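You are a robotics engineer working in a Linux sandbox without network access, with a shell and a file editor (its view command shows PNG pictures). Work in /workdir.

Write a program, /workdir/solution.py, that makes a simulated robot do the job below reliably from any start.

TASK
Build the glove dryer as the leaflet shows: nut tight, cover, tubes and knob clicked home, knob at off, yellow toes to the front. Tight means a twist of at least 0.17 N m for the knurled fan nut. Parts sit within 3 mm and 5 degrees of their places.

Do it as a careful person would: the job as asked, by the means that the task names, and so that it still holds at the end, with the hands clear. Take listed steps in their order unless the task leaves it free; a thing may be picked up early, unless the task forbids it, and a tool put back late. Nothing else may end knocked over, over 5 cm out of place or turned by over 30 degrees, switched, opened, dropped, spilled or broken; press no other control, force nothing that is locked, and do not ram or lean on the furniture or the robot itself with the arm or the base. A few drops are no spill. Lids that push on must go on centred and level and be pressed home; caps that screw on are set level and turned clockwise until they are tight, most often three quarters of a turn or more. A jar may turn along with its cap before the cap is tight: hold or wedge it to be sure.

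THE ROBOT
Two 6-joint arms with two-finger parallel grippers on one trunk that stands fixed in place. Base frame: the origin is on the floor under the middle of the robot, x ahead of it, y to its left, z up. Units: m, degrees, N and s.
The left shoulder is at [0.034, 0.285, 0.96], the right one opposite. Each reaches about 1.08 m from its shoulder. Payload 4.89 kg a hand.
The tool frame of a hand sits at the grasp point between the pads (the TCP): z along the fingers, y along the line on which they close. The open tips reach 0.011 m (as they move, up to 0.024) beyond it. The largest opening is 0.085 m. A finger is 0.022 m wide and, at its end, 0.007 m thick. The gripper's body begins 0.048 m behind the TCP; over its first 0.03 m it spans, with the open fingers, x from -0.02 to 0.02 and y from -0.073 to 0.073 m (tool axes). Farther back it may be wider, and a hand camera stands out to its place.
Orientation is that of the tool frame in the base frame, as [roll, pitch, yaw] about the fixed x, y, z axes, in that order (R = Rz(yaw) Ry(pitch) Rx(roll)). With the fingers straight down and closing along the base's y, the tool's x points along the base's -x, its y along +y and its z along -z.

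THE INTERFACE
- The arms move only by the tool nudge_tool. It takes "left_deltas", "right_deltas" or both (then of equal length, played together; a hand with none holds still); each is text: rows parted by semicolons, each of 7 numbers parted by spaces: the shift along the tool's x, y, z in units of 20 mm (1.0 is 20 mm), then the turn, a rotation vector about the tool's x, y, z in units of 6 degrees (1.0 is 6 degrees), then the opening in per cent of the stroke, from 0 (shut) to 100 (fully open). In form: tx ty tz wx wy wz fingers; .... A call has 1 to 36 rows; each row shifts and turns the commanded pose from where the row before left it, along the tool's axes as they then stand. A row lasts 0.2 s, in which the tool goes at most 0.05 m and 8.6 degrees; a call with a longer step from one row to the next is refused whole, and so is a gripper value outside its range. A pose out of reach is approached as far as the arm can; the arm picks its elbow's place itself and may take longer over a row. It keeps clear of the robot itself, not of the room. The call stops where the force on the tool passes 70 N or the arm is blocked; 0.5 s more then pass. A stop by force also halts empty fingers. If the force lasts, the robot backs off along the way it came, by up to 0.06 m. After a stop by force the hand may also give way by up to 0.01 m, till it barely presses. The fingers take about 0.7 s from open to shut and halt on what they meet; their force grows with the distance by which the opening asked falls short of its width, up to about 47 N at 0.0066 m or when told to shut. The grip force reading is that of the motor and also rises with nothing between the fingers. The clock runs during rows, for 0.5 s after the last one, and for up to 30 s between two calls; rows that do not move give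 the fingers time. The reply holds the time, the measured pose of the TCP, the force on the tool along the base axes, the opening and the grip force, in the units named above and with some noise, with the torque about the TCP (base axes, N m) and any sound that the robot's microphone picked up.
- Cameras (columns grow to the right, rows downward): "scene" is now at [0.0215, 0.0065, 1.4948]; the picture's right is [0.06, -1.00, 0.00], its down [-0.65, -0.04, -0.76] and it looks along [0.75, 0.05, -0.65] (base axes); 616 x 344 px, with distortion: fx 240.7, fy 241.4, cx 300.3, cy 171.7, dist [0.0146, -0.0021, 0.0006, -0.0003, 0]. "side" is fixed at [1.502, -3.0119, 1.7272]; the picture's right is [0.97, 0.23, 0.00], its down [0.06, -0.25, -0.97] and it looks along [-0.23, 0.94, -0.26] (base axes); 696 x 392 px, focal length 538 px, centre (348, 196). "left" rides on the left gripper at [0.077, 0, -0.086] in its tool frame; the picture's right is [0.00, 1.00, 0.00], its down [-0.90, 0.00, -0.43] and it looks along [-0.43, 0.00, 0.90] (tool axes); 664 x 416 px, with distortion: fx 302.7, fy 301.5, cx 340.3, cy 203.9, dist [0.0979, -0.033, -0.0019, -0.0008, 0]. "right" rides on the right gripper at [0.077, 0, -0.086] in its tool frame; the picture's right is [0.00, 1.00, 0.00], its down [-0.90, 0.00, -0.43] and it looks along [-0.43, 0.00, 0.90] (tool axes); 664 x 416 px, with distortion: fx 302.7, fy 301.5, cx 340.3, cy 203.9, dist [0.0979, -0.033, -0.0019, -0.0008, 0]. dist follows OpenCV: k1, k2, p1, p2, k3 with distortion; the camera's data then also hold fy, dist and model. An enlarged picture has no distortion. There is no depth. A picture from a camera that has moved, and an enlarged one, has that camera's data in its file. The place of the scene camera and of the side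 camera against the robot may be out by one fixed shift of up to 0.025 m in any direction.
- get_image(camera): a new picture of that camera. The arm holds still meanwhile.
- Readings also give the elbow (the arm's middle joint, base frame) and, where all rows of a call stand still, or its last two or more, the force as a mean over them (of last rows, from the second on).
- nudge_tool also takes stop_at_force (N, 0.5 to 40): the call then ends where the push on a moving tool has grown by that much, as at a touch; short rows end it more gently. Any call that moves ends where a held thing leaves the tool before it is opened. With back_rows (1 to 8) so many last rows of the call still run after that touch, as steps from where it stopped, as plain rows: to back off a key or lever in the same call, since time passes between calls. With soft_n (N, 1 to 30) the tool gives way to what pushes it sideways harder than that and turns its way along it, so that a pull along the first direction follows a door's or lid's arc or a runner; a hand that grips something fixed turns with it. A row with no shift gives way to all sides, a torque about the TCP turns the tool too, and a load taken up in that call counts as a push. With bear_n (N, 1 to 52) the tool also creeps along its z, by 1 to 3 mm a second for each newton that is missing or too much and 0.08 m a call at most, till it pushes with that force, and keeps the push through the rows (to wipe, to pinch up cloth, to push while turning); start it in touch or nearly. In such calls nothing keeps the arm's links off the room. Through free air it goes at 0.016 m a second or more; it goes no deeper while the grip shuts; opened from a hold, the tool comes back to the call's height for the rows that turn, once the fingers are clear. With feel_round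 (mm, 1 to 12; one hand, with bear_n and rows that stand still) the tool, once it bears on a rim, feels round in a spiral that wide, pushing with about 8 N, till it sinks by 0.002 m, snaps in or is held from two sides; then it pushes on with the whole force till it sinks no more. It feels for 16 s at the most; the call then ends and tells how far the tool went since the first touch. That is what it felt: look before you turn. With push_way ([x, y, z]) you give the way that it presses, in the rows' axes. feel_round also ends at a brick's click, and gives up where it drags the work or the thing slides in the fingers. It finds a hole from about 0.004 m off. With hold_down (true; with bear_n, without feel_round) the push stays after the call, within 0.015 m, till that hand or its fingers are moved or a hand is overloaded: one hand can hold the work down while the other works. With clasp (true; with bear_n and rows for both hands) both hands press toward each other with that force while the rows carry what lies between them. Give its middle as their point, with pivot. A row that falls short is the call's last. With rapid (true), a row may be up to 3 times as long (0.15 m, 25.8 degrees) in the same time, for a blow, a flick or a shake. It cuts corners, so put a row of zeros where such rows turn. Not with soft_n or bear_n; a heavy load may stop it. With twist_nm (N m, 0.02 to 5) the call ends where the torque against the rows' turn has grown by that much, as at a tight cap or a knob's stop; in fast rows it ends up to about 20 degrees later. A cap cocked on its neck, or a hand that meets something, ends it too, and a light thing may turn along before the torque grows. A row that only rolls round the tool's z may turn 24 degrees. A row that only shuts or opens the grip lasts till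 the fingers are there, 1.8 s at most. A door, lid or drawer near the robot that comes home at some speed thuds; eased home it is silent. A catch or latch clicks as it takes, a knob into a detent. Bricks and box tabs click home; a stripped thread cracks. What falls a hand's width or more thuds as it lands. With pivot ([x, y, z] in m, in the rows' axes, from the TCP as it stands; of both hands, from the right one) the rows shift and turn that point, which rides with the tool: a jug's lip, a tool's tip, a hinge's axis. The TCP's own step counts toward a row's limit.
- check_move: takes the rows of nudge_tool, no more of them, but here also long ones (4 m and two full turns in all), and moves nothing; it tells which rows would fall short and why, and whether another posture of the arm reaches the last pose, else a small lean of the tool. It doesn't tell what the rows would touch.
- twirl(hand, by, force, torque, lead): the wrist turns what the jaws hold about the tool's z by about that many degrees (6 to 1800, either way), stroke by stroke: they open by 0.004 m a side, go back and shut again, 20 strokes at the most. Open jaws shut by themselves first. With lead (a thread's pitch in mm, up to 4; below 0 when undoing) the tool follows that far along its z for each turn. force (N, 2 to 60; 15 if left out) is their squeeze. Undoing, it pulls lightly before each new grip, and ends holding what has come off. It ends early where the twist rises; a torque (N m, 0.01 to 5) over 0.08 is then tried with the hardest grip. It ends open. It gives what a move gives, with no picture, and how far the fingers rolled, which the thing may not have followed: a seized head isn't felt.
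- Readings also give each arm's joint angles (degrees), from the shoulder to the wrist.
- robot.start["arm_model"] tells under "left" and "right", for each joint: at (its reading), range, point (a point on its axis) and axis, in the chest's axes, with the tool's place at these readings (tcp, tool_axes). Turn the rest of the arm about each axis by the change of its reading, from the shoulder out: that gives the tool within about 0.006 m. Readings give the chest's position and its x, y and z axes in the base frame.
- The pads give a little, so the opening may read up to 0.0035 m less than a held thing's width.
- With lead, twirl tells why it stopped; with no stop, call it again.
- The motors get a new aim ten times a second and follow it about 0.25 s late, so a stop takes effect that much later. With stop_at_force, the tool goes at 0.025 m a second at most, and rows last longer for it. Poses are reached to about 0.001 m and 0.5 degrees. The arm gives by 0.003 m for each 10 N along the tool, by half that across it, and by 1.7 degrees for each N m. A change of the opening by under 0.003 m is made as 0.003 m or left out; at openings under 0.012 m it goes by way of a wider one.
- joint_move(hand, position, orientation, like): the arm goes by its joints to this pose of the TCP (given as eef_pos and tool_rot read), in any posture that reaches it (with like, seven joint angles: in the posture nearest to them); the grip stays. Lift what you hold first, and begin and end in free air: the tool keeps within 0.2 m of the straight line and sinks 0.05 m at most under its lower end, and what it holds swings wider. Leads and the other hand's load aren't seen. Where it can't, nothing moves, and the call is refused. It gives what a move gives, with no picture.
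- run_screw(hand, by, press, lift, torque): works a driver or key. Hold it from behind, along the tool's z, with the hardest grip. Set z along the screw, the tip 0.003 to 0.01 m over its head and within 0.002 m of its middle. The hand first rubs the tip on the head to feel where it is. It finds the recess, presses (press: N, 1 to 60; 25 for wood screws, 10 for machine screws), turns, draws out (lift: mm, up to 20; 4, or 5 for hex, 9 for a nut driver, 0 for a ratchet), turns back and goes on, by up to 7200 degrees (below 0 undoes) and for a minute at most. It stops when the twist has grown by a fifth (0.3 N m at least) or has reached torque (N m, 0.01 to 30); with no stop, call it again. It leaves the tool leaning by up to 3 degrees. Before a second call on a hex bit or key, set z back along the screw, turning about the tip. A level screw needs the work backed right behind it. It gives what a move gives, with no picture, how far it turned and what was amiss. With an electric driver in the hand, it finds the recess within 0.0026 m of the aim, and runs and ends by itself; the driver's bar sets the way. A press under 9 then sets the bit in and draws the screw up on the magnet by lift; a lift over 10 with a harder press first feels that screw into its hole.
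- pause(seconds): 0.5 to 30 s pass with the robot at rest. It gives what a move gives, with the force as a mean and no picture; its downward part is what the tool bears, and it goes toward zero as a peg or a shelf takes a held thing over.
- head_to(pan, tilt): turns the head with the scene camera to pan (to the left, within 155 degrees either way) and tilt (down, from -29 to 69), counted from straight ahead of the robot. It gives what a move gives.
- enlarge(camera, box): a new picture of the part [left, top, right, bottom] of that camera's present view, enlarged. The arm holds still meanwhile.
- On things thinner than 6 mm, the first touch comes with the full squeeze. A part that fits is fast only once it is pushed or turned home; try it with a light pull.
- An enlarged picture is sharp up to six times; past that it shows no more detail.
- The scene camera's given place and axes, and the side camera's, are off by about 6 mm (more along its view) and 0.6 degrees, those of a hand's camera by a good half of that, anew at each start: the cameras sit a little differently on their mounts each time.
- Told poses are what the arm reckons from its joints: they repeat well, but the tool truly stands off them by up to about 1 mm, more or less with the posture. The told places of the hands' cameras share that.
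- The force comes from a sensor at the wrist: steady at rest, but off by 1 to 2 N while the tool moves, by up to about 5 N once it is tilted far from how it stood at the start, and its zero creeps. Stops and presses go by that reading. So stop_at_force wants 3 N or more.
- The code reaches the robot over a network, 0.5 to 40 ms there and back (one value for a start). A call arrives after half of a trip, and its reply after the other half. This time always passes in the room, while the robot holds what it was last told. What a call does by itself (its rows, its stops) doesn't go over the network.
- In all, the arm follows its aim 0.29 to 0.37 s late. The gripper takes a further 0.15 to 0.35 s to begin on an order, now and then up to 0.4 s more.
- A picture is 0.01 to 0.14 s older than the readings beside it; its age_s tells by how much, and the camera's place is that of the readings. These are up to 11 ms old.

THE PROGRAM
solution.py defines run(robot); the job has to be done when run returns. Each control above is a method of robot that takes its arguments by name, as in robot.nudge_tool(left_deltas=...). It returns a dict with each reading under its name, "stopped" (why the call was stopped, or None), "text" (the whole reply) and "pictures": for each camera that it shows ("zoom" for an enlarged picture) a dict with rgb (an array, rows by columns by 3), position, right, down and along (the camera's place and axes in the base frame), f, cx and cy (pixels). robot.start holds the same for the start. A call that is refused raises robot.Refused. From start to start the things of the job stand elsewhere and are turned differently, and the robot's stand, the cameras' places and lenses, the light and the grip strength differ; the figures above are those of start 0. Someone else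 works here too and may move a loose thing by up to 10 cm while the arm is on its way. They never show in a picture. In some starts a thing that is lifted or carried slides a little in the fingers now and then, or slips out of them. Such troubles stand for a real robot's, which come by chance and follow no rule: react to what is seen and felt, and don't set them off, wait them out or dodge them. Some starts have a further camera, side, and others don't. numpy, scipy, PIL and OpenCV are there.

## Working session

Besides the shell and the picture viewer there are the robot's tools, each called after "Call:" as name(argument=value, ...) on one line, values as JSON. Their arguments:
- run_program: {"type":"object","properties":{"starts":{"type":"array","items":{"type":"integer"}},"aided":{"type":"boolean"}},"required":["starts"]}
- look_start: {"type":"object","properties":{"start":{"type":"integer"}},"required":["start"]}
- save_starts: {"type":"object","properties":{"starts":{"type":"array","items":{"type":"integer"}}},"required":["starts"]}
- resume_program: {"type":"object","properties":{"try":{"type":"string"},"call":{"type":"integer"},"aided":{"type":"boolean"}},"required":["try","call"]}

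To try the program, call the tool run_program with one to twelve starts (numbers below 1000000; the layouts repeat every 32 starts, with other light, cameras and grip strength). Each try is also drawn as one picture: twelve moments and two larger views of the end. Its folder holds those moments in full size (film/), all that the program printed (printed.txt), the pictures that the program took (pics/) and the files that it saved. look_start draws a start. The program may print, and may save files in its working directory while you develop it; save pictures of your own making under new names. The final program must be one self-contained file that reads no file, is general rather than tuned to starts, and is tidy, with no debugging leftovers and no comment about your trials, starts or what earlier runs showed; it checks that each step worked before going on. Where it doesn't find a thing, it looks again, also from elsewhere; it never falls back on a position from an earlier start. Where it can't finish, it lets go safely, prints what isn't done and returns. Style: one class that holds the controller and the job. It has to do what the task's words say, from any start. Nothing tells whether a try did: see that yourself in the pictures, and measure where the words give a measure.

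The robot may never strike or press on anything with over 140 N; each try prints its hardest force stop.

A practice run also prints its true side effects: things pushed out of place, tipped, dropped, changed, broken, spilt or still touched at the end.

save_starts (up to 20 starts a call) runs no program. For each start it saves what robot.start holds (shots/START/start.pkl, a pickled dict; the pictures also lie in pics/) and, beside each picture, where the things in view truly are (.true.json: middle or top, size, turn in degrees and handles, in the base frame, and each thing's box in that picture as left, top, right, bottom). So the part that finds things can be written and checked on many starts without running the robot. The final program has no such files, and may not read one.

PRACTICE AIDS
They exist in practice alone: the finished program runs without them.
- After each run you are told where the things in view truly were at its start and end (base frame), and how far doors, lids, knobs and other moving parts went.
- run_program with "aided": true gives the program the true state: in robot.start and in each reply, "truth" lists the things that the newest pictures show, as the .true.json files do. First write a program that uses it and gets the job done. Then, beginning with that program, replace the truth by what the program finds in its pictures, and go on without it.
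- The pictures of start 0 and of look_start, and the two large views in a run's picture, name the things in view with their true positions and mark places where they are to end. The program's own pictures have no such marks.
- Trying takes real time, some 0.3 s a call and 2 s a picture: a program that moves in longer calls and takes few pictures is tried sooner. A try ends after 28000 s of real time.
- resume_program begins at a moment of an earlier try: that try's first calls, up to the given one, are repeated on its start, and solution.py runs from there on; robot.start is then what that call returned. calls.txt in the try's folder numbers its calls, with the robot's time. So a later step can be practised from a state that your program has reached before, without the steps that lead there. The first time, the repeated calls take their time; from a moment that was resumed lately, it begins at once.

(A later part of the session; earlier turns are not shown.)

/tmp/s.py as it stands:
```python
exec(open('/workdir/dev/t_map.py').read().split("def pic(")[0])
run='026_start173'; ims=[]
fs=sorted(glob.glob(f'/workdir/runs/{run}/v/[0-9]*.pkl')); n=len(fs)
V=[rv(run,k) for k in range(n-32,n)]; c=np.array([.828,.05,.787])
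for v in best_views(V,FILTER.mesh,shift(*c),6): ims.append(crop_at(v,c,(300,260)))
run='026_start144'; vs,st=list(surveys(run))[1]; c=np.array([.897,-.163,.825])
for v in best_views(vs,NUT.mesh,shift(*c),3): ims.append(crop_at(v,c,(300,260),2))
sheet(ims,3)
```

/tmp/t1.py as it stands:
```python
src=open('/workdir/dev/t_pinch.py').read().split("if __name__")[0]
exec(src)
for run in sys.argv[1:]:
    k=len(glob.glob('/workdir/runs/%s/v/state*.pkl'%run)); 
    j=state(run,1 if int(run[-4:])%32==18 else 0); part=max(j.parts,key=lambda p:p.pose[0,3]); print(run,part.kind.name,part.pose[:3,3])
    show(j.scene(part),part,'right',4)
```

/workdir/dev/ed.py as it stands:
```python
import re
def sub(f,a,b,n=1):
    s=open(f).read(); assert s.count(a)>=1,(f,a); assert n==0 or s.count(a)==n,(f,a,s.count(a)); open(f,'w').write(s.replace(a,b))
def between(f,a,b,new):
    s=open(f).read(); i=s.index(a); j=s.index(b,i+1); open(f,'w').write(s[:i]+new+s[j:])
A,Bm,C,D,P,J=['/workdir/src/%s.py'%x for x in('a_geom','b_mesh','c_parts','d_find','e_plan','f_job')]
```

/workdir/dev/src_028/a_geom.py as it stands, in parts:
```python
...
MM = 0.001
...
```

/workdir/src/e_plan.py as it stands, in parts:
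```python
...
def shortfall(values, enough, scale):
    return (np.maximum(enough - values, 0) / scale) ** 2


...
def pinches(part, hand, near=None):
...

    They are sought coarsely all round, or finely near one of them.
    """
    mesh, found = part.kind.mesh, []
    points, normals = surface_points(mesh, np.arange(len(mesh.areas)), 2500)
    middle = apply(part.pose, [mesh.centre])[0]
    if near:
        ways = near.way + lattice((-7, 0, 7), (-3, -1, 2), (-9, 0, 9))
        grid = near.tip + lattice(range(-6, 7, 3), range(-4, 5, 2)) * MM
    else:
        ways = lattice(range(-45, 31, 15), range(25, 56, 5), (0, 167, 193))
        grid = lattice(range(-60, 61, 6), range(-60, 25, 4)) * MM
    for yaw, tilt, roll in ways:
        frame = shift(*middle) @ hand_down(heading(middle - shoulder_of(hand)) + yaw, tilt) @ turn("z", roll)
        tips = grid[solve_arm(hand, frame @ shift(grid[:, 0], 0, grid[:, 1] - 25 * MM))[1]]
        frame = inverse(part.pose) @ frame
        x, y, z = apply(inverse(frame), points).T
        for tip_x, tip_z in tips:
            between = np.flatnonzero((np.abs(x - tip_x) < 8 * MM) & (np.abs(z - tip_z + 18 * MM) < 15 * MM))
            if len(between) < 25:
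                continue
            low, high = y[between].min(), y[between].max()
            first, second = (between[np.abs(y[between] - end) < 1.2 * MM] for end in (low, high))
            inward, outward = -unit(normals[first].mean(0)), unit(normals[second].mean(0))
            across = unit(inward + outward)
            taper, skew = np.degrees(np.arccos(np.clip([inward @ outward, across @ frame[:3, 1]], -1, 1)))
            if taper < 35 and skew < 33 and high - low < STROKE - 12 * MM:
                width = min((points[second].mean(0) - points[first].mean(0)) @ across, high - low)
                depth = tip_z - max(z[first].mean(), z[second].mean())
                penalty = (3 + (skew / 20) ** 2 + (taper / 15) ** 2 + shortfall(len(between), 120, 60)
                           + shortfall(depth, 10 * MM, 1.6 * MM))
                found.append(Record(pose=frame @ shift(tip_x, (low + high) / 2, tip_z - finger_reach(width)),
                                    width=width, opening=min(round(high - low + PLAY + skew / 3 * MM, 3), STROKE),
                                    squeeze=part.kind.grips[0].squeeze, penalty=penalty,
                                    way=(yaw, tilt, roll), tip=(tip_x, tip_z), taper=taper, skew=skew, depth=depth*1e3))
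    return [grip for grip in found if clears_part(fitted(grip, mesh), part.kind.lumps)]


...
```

```bash
cd /workdir && python3 - <<'E'
exec(open('dev/ed.py').read())
sub(P,'''                depth = tip_z - max(z[first].mean(), z[second].mean())
                penalty = (3 + (skew / 20) ** 2 + (taper / 15) ** 2 + shortfall(len(between), 120, 60)
                           + shortfall(depth, 10 * MM, 1.6 * MM))
''','''                depth = tip_z - z[between][[np.argmin(y[between]), np.argmax(y[between])]].max()
                penalty = 3 + (skew / 20) ** 2 + (taper / 7) ** 2 + shortfall(len(between), 120, 60)
''')
sub(P,"(np.abs(z - tip_z + 18 * MM) < 15 * MM))","(np.abs(z - tip_z + 20 * MM) < 14 * MM))")
E
python3 /tmp/t1.py 030_start3154 030_start2002 030_start3058 030_start3346 029_start3154 030_start3095 030_start2007 029_start3031
```

```text
030_start3154 boot nozzle [ 1.1275 -0.2817  0.74  ]
  cost 19.3 pen 11.0 w 63 open 85 way [ 0. 47.  9.] tip [-18. -10.] tool [ 1.1199 -0.3002  0.8024] elbow 11 body 9 taper 19 skew 16 depth 6
  cost 19.9 pen 11.9 w 60 open 85 way [ 0. 44.  9.] tip [-12. -10.] tool [ 1.1167 -0.2991  0.7993] elbow 8 body 10 taper 19 skew 23 depth 7
  cost 20.3 pen 10.9 w 65 open 85 way [ 7. 47.  9.] tip [-15.  -6.] tool [ 1.1213 -0.2998  0.7972] elbow 6 body 6 taper 19 skew 10 depth 7
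  cost 21.1 pen 13.6 w 64 open 85 way [ 7. 47.  9.] tip [-15.  -8.] tool [ 1.1198 -0.3005  0.7988] elbow 10 body 7 taper 22 skew 13 depth 6
030_start2002 boot nozzle [ 1.1265 -0.2826  0.7394]
  cost 15.8 pen 6.5 w 65 open 85 way [ 8. 49.  9.] tip [-18.  -4.] tool [ 1.1228 -0.3005  0.7972] elbow 8 body 5 taper 13 skew 10 depth 7
  cost 19.0 pen 10.9 w 65 open 85 way [ 7. 47.  9.] tip [-15.  -6.] tool [ 1.1202 -0.3007  0.7965] elbow 9 body 6 taper 19 skew 10 depth 7
  cost 19.1 pen 11.9 w 60 open 85 way [ 0. 44.  9.] tip [-12. -10.] tool [ 1.1155 -0.2999  0.7986] elbow 10 body 11 taper 19 skew 23 depth 6
  cost 19.8 pen 11.5 w 60 open 85 way [ 0. 44.  9.] tip [-12.  -8.] tool [ 1.1168 -0.2998  0.7972] elbow 8 body 12 taper 19 skew 23 depth 8
030_start3058 boot nozzle [ 1.1276 -0.2808  0.7395]
  cost 28.0 pen 18.9 w 62 open 85 way [ 7. 44.  9.] tip [-9. -8.] tool [ 1.1166 -0.2996  0.7948] elbow 7 body 9 taper 27 skew 16 depth 7
  cost 29.0 pen 20.3 w 66 open 85 way [ 8. 49.  0.] tip [-15.  -4.] tool [ 1.1221 -0.2987  0.7949] elbow 8 body 5 taper 29 skew 6 depth 6
  cost 29.0 pen 21.4 w 63 open 85 way [ 8. 47.  9.] tip [-15.  -8.] tool [ 1.1197 -0.3     0.7983] elbow 9 body 7 taper 30 skew 12 depth 6
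  cost 29.8 pen 20.1 w 66 open 85 way [ 7. 47.  0.] tip [-12.  -4.] tool [ 1.121  -0.2988  0.7929] elbow 6 body 5 taper 29 skew 6 depth 6
030_start3346 boot nozzle [ 1.1277 -0.282   0.7382]
  cost 25.3 pen 16.0 w 63 open 85 way [ 7. 44.  9.] tip [-9. -8.] tool [ 1.1168 -0.3006  0.7934] elbow 7 body 5 taper 25 skew 16 depth 6
  cost 30.3 pen 22.0 w 66 open 85 way [ 8. 49.  0.] tip [-12.  -4.] tool [ 1.1204 -0.3003  0.7914] elbow 11 body 5 taper 30 skew 7 depth 6
  cost 30.9 pen 22.2 w 66 open 85 way [ 8. 47.  0.] tip [-9. -4.] tool [ 1.1192 -0.3006  0.7894] elbow 9 body 5 taper 31 skew 7 depth 7
  cost 34.2 pen 26.1 w 67 open 85 way [ 0. 47. -9.] tip [-12.  -6.] tool [ 1.1198 -0.2993  0.7931] elbow 9 body 7 taper 33 skew 9 depth 6
029_start3154 boot nozzle [ 1.1267 -0.2819  0.7399]
  cost 18.8 pen 10.0 w 59 open 85 way [ 0. 44.  9.] tip [-12.  -8.] tool [ 1.117  -0.2991  0.7978] elbow 7 body 12 taper 17 skew 23 depth 9
  cost 19.2 pen 11.9 w 60 open 85 way [ 0. 44.  9.] tip [-12. -10.] tool [ 1.1157 -0.2992  0.7992] elbow 10 body 11 taper 19 skew 23 depth 7
  cost 19.3 pen 10.9 w 65 open 85 way [ 7. 47.  9.] tip [-15.  -6.] tool [ 1.1204 -0.3     0.7971] elbow 8 body 9 taper 19 skew 10 depth 7
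  cost 20.7 pen 13.6 w 64 open 85 way [ 7. 47.  9.] tip [-18.  -8.] tool [ 1.1209 -0.3007  0.8008] elbow 8 body 9 taper 22 skew 12 depth 6
030_start3095 boot nozzle [ 1.1076 -0.2251  0.7397]
  cost 6.0 pen 3.3 w 55 open 79 way [  7.  44. 158.] tip [12.  4.] tool [ 1.0924 -0.2188  0.7903] elbow 20 body 12 taper 1 skew 11 depth 7
  cost 6.1 pen 3.6 w 54 open 81 way [ 15.  44. 176.] tip [18.  0.] tool [ 1.0928 -0.218   0.7968] elbow 18 body 18 taper 1 skew 15 depth 6
  cost 6.3 pen 3.6 w 56 open 81 way [ 15.  44. 176.] tip [18.  2.] tool [ 1.0944 -0.2175  0.7952] elbow 16 body 16 taper 3 skew 13 depth 7
  cost 6.4 pen 3.4 w 55 open 79 way [  7.  44. 158.] tip [9. 4.] tool [ 1.0908 -0.2205  0.7884] elbow 22 body 11 taper 2 skew 11 depth 6
030_start2007 boot nozzle [ 1.1084 -0.2261  0.7392]
  cost 6.1 pen 3.6 w 52 open 79 way [  7.  42. 167.] tip [18.  0.] tool [ 1.0942 -0.2177  0.7967] elbow 16 body 17 taper 2 skew 14 depth 7
  cost 6.2 pen 3.6 w 55 open 81 way [ 15.  44. 176.] tip [18.  0.] tool [ 1.0938 -0.2189  0.7962] elbow 17 body 18 taper 1 skew 15 depth 6
  cost 6.3 pen 3.5 w 53 open 79 way [  7.  42. 167.] tip [18.  2.] tool [ 1.0957 -0.2174  0.7951] elbow 14 body 16 taper 1 skew 13 depth 6
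  cost 6.4 pen 3.6 w 56 open 81 way [ 15.  44. 176.] tip [18.  2.] tool [ 1.0952 -0.2184  0.7947] elbow 16 body 16 taper 3 skew 14 depth 7
029_start3031 boot nozzle [ 1.1075 -0.2258  0.7399]
  cost 6.2 pen 3.8 w 52 open 79 way [  7.  42. 167.] tip [18.  0.] tool [ 1.0933 -0.2173  0.7975] elbow 17 body 17 taper 3 skew 16 depth 6
  cost 6.5 pen 3.4 w 55 open 79 way [  7.  44. 158.] tip [9. 4.] tool [ 1.0909 -0.221   0.7885] elbow 22 body 11 taper 2 skew 12 depth 6
  cost 6.5 pen 3.8 w 51 open 75 way [  0.  42. 167.] tip [15.  2.] tool [ 1.0928 -0.2182  0.7942] elbow 18 body 14 taper 5 skew 11 depth 7
  cost 6.6 pen 3.4 w 48 open 73 way [ -7.  44. 158.] tip [15.  4.] tool [ 1.0935 -0.2181  0.7935] elbow 18 body 12 taper 1 skew 12 depth 8
```

```bash
cd /workdir && python3 - <<'E'
exec(open('dev/ed.py').read())
sub(P,'''                depth = tip_z - z[between][[np.argmin(y[between]), np.argmax(y[between])]].max()
                penalty = 3 + (skew / 20) ** 2 + (taper / 7) ** 2 + shortfall(len(between), 120, 60)
''','''                # A pinch is insecure if the part is much thinner a little way back from the pads' ends.
                depth = thinning = high - low - np.ptp(np.r_[y[between[z[between] < tip_z - 8 * MM]], (low + high) / 2])
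                penalty = (3 + (skew / 20) ** 2 + (taper / 15) ** 2 + shortfall(len(between), 120, 60)
                           + (thinning / (0.8 * MM)) ** 2)
''')
sub(P,"(np.abs(z - tip_z + 20 * MM) < 14 * MM))","(np.abs(z - tip_z + 18 * MM) < 15 * MM))")
sub(P,"depth=depth*1e3","depth=depth*1e4")
E
python3 /tmp/t1.py 030_start3154 030_start2002 030_start3058 030_start3346 029_start3154 030_start3095 030_start2007 029_start3031
```

```text
030_start3154 boot nozzle [ 1.1275 -0.2817  0.74  ]
  cost 14.5 pen 10.0 w 52 open 78 way [ -8.  44. 202.] tip [  6. -12.] tool [ 1.1114 -0.2915  0.7995] elbow 11 body 15 taper 32 skew 17 depth 10
  cost 15.5 pen 9.6 w 53 open 79 way [ -8.  44. 202.] tip [  9. -12.] tool [ 1.1133 -0.2933  0.8012] elbow 9 body 17 taper 30 skew 17 depth 11
  cost 16.1 pen 5.7 w 64 open 85 way [ 8. 47.  9.] tip [-12.  -4.] tool [ 1.1206 -0.2994  0.7939] elbow 7 body 5 taper 20 skew 13 depth 6
  cost 18.0 pen 8.6 w 67 open 85 way [ 8. 49.  0.] tip [-12.  -4.] tool [ 1.1204 -0.2997  0.793 ] elbow 11 body 3 taper 26 skew 4 depth 13
030_start2002 boot nozzle [ 1.1265 -0.2826  0.7394]
  cost 13.8 pen 5.6 w 66 open 85 way [ 7. 47.  9.] tip [-15.  -6.] tool [ 1.1203 -0.3004  0.7964] elbow 9 body 6 taper 14 skew 8 depth 10
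  cost 14.0 pen 8.4 w 54 open 82 way [ -8.  44. 202.] tip [ 12. -12.] tool [ 1.1139 -0.2964  0.8019] elbow 9 body 16 taper 28 skew 18 depth 8
  cost 14.9 pen 10.7 w 52 open 78 way [ -8.  44. 202.] tip [  6. -12.] tool [ 1.1103 -0.2923  0.7988] elbow 13 body 18 taper 35 skew 16 depth 10
  cost 15.3 pen 7.3 w 64 open 85 way [ 0. 47.  9.] tip [-18. -10.] tool [ 1.1189 -0.3005  0.8015] elbow 12 body 9 taper 12 skew 13 depth 14
030_start3058 boot nozzle [ 1.1276 -0.2808  0.7395]
  cost 15.3 pen 10.7 w 52 open 78 way [ -8.  44. 202.] tip [  6. -12.] tool [ 1.1114 -0.2906  0.7989] elbow 11 body 17 taper 35 skew 16 depth 10
  cost 16.3 pen 10.4 w 53 open 79 way [ -8.  44. 202.] tip [  9. -12.] tool [ 1.1133 -0.2925  0.8005] elbow 9 body 17 taper 34 skew 16 depth 10
  cost 17.3 pen 9.4 w 67 open 85 way [ 7. 47.  0.] tip [-12.  -6.] tool [ 1.1196 -0.299   0.7942] elbow 9 body 5 taper 27 skew 6 depth 14
  cost 17.5 pen 8.9 w 67 open 85 way [ 8. 49.  0.] tip [-12.  -4.] tool [ 1.1204 -0.2988  0.7925] elbow 11 body 5 taper 26 skew 4 depth 14
030_start3346 boot nozzle [ 1.1277 -0.282   0.7382]
  cost 15.3 pen 10.7 w 52 open 78 way [ -8.  44. 202.] tip [  6. -12.] tool [ 1.1116 -0.2917  0.7976] elbow 11 body 17 taper 35 skew 16 depth 10
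  cost 16.5 pen 10.4 w 53 open 79 way [ -8.  44. 202.] tip [  9. -12.] tool [ 1.1134 -0.2936  0.7992] elbow 8 body 17 taper 34 skew 16 depth 10
  cost 17.5 pen 9.0 w 67 open 85 way [ 8. 49.  0.] tip [-12.  -4.] tool [ 1.1205 -0.2999  0.7912] elbow 11 body 5 taper 26 skew 4 depth 14
  cost 18.0 pen 10.1 w 67 open 85 way [ 7. 47.  0.] tip [-12.  -6.] tool [ 1.1199 -0.3001  0.7928] elbow 9 body 6 taper 30 skew 5 depth 14
029_start3154 boot nozzle [ 1.1267 -0.2819  0.7399]
  cost 14.2 pen 5.6 w 66 open 85 way [ 7. 47.  9.] tip [-15.  -6.] tool [ 1.1205 -0.2997  0.797 ] elbow 8 body 9 taper 14 skew 8 depth 10
  cost 14.2 pen 7.9 w 53 open 80 way [ -8.  44. 202.] tip [  9. -10.] tool [ 1.1137 -0.2936  0.7995] elbow 8 body 17 taper 29 skew 17 depth 5
  cost 14.2 pen 10.0 w 52 open 78 way [ -8.  44. 202.] tip [  6. -12.] tool [ 1.1105 -0.2916  0.7994] elbow 12 body 17 taper 32 skew 17 depth 10
  cost 14.8 pen 9.7 w 53 open 80 way [ -8.  44. 202.] tip [  9. -12.] tool [ 1.1123 -0.2935  0.801 ] elbow 10 body 17 taper 31 skew 17 depth 10
030_start3095 boot nozzle [ 1.1076 -0.2251  0.7397]
  cost 6.4 pen 3.5 w 48 open 72 way [ -7.  44. 158.] tip [18.  4.] tool [ 1.0955 -0.2166  0.7953] elbow 16 body 15 taper 7 skew 10 depth 2
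  cost 6.6 pen 4.1 w 49 open 73 way [ -7.  42. 158.] tip [15.  0.] tool [ 1.0916 -0.2172  0.7961] elbow 17 body 17 taper 6 skew 11 depth 7
  cost 6.6 pen 3.8 w 56 open 78 way [  7.  42. 167.] tip [15.  2.] tool [ 1.0932 -0.2176  0.7932] elbow 17 body 13 taper 1 skew 8 depth 6
  cost 6.6 pen 3.7 w 57 open 78 way [  8.  42. 167.] tip [15.  2.] tool [ 1.0933 -0.2175  0.7931] elbow 17 body 13 taper 2 skew 7 depth 6
030_start2007 boot nozzle [ 1.1084 -0.2261  0.7392]
  cost 6.6 pen 3.6 w 48 open 71 way [ -7.  42. 167.] tip [12.  2.] tool [ 1.0912 -0.2195  0.792 ] elbow 18 body 15 taper 3 skew 11 depth 5
  cost 6.6 pen 3.6 w 48 open 72 way [ -7.  44. 158.] tip [18.  4.] tool [ 1.0964 -0.2175  0.7948] elbow 15 body 15 taper 7 skew 11 depth 2
  cost 6.6 pen 3.9 w 56 open 79 way [  7.  42. 158.] tip [9. 2.] tool [ 1.091  -0.2214  0.7893] elbow 19 body 12 taper 6 skew 10 depth 6
  cost 6.7 pen 4.3 w 52 open 77 way [  0.  42. 158.] tip [15.  0.] tool [ 1.0926 -0.2182  0.795 ] elbow 18 body 15 taper 6 skew 11 depth 7
029_start3031 boot nozzle [ 1.1075 -0.2258  0.7399]
  cost 6.3 pen 3.4 w 57 open 78 way [  8.  42. 167.] tip [15.  2.] tool [ 1.0934 -0.218   0.7932] elbow 17 body 13 taper 2 skew 7 depth 4
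  cost 6.5 pen 3.6 w 48 open 72 way [ -7.  44. 158.] tip [18.  4.] tool [ 1.0955 -0.2171  0.7955] elbow 16 body 15 taper 7 skew 11 depth 2
  cost 6.6 pen 3.5 w 57 open 78 way [  8.  42. 167.] tip [12.  2.] tool [ 1.0915 -0.2194  0.7913] elbow 18 body 11 taper 2 skew 7 depth 4
  cost 6.6 pen 3.7 w 57 open 78 way [  8.  42. 167.] tip [18.  2.] tool [ 1.0952 -0.2167  0.7952] elbow 15 body 15 taper 8 skew 8 depth 4
```

```bash
cd /workdir && python3 - <<'E'
exec(open('dev/ed.py').read())
sub(P,"(taper / 15) ** 2 + shortfall(len(between), 120, 60)\n","(taper / 9) ** 2 + shortfall(len(between), 120, 60)\n")
sub(P,"(thinning / (0.8 * MM))","(thinning / (0.7 * MM))")
sub(P,"range(-6, 7, 3), range(-4, 5, 2)","range(-6, 7, 3), np.arange(-4, 7, 1.5)")
E
time python3 /tmp/t1.py 030_start3154 030_start2002 030_start3058 030_start3346 029_start3154 030_start3090 030_start3314 030_start3095 030_start2007 029_start3031
```

```text
030_start3154 boot nozzle [ 1.1275 -0.2817  0.74  ]
  cost 19.3 pen 8.9 w 64 open 85 way [ 8. 47.  9.] tip [-12.  -4.] tool [ 1.1206 -0.2994  0.7939] elbow 7 body 5 taper 20 skew 13 depth 6
  cost 21.3 pen 16.5 w 52 open 78 way [ -8.  44. 202.] tip [  6. -11.] tool [ 1.1121 -0.2915  0.7988] elbow 10 body 15 taper 29 skew 17 depth 10
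  cost 23.2 pen 14.9 w 70 open 85 way [  0.  47. 176.] tip [ 9. -5.] tool [ 1.1187 -0.2988  0.7914] elbow 11 body 4 taper 21 skew 5 depth 17
  cost 23.4 pen 13.8 w 70 open 85 way [  0.  47. 176.] tip [ 9. -4.] tool [ 1.1198 -0.2985  0.7903] elbow 9 body 3 taper 21 skew 5 depth 16
030_start2002 boot nozzle [ 1.1265 -0.2826  0.7394]
  cost 15.8 pen 7.5 w 66 open 85 way [ 7. 47.  9.] tip [-15.  -6.] tool [ 1.1203 -0.3004  0.7964] elbow 9 body 6 taper 14 skew 8 depth 10
  cost 15.9 pen 8.4 w 65 open 85 way [ 7. 47.  9.] tip [-18.  -8.] tool [ 1.1212 -0.3009  0.7997] elbow 7 body 9 taper 13 skew 10 depth 13
  cost 17.7 pen 10.1 w 65 open 85 way [ 7. 47.  9.] tip [-15.  -8.] tool [ 1.1191 -0.3009  0.7976] elbow 11 body 7 taper 17 skew 10 depth 13
  cost 18.5 pen 11.8 w 53 open 82 way [ -8.  44. 202.] tip [ 12. -11.] tool [ 1.1145 -0.2964  0.8013] elbow 7 body 16 taper 23 skew 19 depth 8
030_start3058 boot nozzle [ 1.1276 -0.2808  0.7395]
  cost 21.2 pen 16.4 w 52 open 78 way [ -8.  44. 202.] tip [  6. -11.] tool [ 1.1121 -0.2906  0.7982] elbow 10 body 17 taper 29 skew 17 depth 10
  cost 23.4 pen 13.8 w 70 open 85 way [  0.  47. 176.] tip [ 9. -4.] tool [ 1.1197 -0.2976  0.7898] elbow 9 body 3 taper 21 skew 4 depth 16
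  cost 23.6 pen 15.0 w 67 open 85 way [ 8. 49.  0.] tip [-12.  -4.] tool [ 1.1204 -0.2988  0.7925] elbow 11 body 5 taper 26 skew 4 depth 14
  cost 23.8 pen 17.0 w 53 open 80 way [ -8.  44. 202.] tip [  9. -11.] tool [ 1.1139 -0.2925  0.7999] elbow 7 body 17 taper 30 skew 17 depth 10
030_start3346 boot nozzle [ 1.1277 -0.282   0.7382]
  cost 21.3 pen 16.4 w 52 open 78 way [ -8.  44. 202.] tip [  6. -11.] tool [ 1.1122 -0.2917  0.7969] elbow 10 body 17 taper 29 skew 17 depth 10
  cost 23.5 pen 15.0 w 67 open 85 way [ 8. 49.  0.] tip [-12.  -4.] tool [ 1.1205 -0.2999  0.7912] elbow 11 body 5 taper 26 skew 4 depth 14
  cost 24.0 pen 17.0 w 53 open 80 way [ -8.  44. 202.] tip [  9. -11.] tool [ 1.1141 -0.2936  0.7985] elbow 7 body 17 taper 30 skew 17 depth 10
  cost 25.6 pen 16.8 w 67 open 85 way [ 8. 47.  0.] tip [-9. -4.] tool [ 1.1192 -0.3002  0.7893] elbow 9 body 5 taper 29 skew 5 depth 13
029_start3154 boot nozzle [ 1.1267 -0.2819  0.7399]
  cost 15.8 pen 9.1 w 53 open 81 way [ -8.  44. 202.] tip [ 12. -12.] tool [ 1.1145 -0.2954  0.8023] elbow 7 body 16 taper 18 skew 20 depth 8
  cost 16.1 pen 7.6 w 66 open 85 way [ 7. 47.  9.] tip [-15.  -6.] tool [ 1.1205 -0.2997  0.797 ] elbow 8 body 9 taper 14 skew 8 depth 10
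  cost 16.4 pen 8.4 w 65 open 85 way [ 7. 47.  9.] tip [-18.  -8.] tool [ 1.1214 -0.3002  0.8003] elbow 7 body 9 taper 13 skew 10 depth 13
  cost 17.8 pen 10.1 w 65 open 85 way [ 7. 47.  9.] tip [-15.  -8.] tool [ 1.1193 -0.3003  0.7982] elbow 11 body 7 taper 17 skew 10 depth 13
030_start3090 boot nozzle [ 1.1285 -0.2821  0.7399]
  cost 23.6 pen 15.0 w 67 open 85 way [ 8. 49.  0.] tip [-12.  -4.] tool [ 1.1212 -0.3001  0.7929] elbow 10 body 5 taper 26 skew 4 depth 14
  cost 24.8 pen 14.9 w 67 open 85 way [ 7. 47.  0.] tip [-9. -4.] tool [ 1.1203 -0.3     0.7906] elbow 8 body 5 taper 27 skew 5 depth 12
  cost 25.3 pen 16.2 w 67 open 85 way [ 8. 47.  0.] tip [-9. -4.] tool [ 1.1199 -0.3004  0.791 ] elbow 8 body 5 taper 28 skew 5 depth 12
  cost 25.6 pen 16.8 w 67 open 85 way [ 7. 47.  0.] tip [-9. -5.] tool [ 1.1192 -0.3004  0.7917] elbow 10 body 5 taper 28 skew 5 depth 14
030_start3314 boot nozzle [ 1.1286 -0.2815  0.7406]
  cost 23.7 pen 15.0 w 67 open 85 way [ 8. 49.  0.] tip [-12.  -4.] tool [ 1.1214 -0.2994  0.7936] elbow 10 body 6 taper 26 skew 4 depth 14
  cost 24.2 pen 16.5 w 67 open 85 way [ 7. 47.  0.] tip [-12.  -7.] tool [ 1.1203 -0.2999  0.7957] elbow 8 body 5 taper 28 skew 6 depth 13
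  cost 24.5 pen 14.3 w 68 open 85 way [ 7. 47.  0.] tip [-9. -4.] tool [ 1.1205 -0.2993  0.7912] elbow 7 body 5 taper 24 skew 4 depth 14
  cost 25.1 pen 16.2 w 67 open 85 way [ 7. 47.  0.] tip [-9. -5.] tool [ 1.1194 -0.2998  0.7923] elbow 9 body 6 taper 27 skew 5 depth 15
030_start3095 boot nozzle [ 1.1076 -0.2251  0.7397]
  cost 6.7 pen 4.0 w 52 open 77 way [  0.  42. 158.] tip [15.  0.] tool [ 1.0921 -0.2172  0.7952] elbow 18 body 13 taper 6 skew 11 depth 3
  cost 6.7 pen 3.9 w 48 open 72 way [ -7.  44. 158.] tip [18.  4.] tool [ 1.0955 -0.2166  0.7953] elbow 16 body 15 taper 7 skew 10 depth 2
  cost 6.8 pen 4.0 w 56 open 78 way [  7.  42. 167.] tip [15.  2.] tool [ 1.0932 -0.2176  0.7932] elbow 17 body 13 taper 1 skew 8 depth 6
  cost 6.9 pen 4.1 w 57 open 78 way [  8.  42. 167.] tip [15.  2.] tool [ 1.093  -0.2176  0.7935] elbow 17 body 14 taper 3 skew 8 depth 7
030_start2007 boot nozzle [ 1.1084 -0.2261  0.7392]
  cost 6.4 pen 4.0 w 52 open 77 way [  0.  42. 158.] tip [15.  0.] tool [ 1.0929 -0.2181  0.7946] elbow 18 body 15 taper 6 skew 11 depth 3
  cost 6.7 pen 3.8 w 48 open 71 way [ -7.  42. 167.] tip [12.  2.] tool [ 1.0912 -0.2195  0.792 ] elbow 18 body 15 taper 3 skew 11 depth 5
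  cost 6.7 pen 4.0 w 58 open 79 way [  8.  42. 158.] tip [9. 2.] tool [ 1.0911 -0.2215  0.7893] elbow 19 body 12 taper 7 skew 9 depth 4
  cost 7.0 pen 3.8 w 47 open 72 way [ -7.  42. 167.] tip [9. 4.] tool [ 1.0905 -0.2205  0.7886] elbow 18 body 13 taper 3 skew 12 depth 4
029_start3031 boot nozzle [ 1.1075 -0.2258  0.7399]
  cost 6.8 pen 4.1 w 57 open 78 way [  7.  42. 167.] tip [15.  2.] tool [ 1.093  -0.2181  0.7937] elbow 17 body 14 taper 3 skew 7 depth 6
  cost 6.9 pen 4.0 w 57 open 79 way [  8.  44. 158.] tip [12.  3.] tool [ 1.0921 -0.2195  0.7909] elbow 21 body 12 taper 7 skew 9 depth 4
  cost 6.9 pen 3.4 w 61 open 80 way [ 15.  44. 158.] tip [12.  2.] tool [ 1.0916 -0.2199  0.7914] elbow 19 body 10 taper 2 skew 5 depth 3
  cost 6.9 pen 4.0 w 48 open 72 way [ -7.  44. 158.] tip [18.  4.] tool [ 1.0955 -0.2171  0.7955] elbow 16 body 15 taper 7 skew 11 depth 2
real	0m10.178s
user	0m10.094s
sys	0m0.072s
```

```bash
cd /workdir && cat dev/mk.sh; ls dev/*.snip* dev/sn* 2>/dev/null; echo "STOP_AFTER=1" > /tmp/snip.py; dev/mk.sh /tmp/snip.py; tail -5 solution.py; grep -n "STOP_AFTER" dev/*.py | grep -v final | head
```

```text
#!/bin/bash
# mk.sh       -> solution.py with the logging hook;   mk.sh final -> the plain program
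cd /workdir; if [ "$1" = final ]; then cat src/[a-f]_*.py > solution.py; else cat src/[a-f]_*.py dev/hook.py $1 > solution.py; fi
python3 -m py_compile solution.py && wc -l solution.py
2272 solution.py
        j.build()
    except Exception: log(traceback.format_exc()); builtins.print(traceback.format_exc()[-600:])
    import resource
    log('END t %.0f calls %d views %d cpu %.0f real %.0f MB %.0f'%(j.readings['t'],_S.calls,_S.n,time.process_time(),time.time()-t,resource.getrusage(0).ru_maxrss/1024))
STOP_AFTER=1
dev/hook.py:8:MAX_SWEEPS=7; RESUME=None; DROPS={}; STOP_AFTER=None
dev/hook.py:59:            if STOP_AFTER is not None and sum(p.checked for p in a[0].places)>=STOP_AFTER: raise Stuck('DEV: stop')
```

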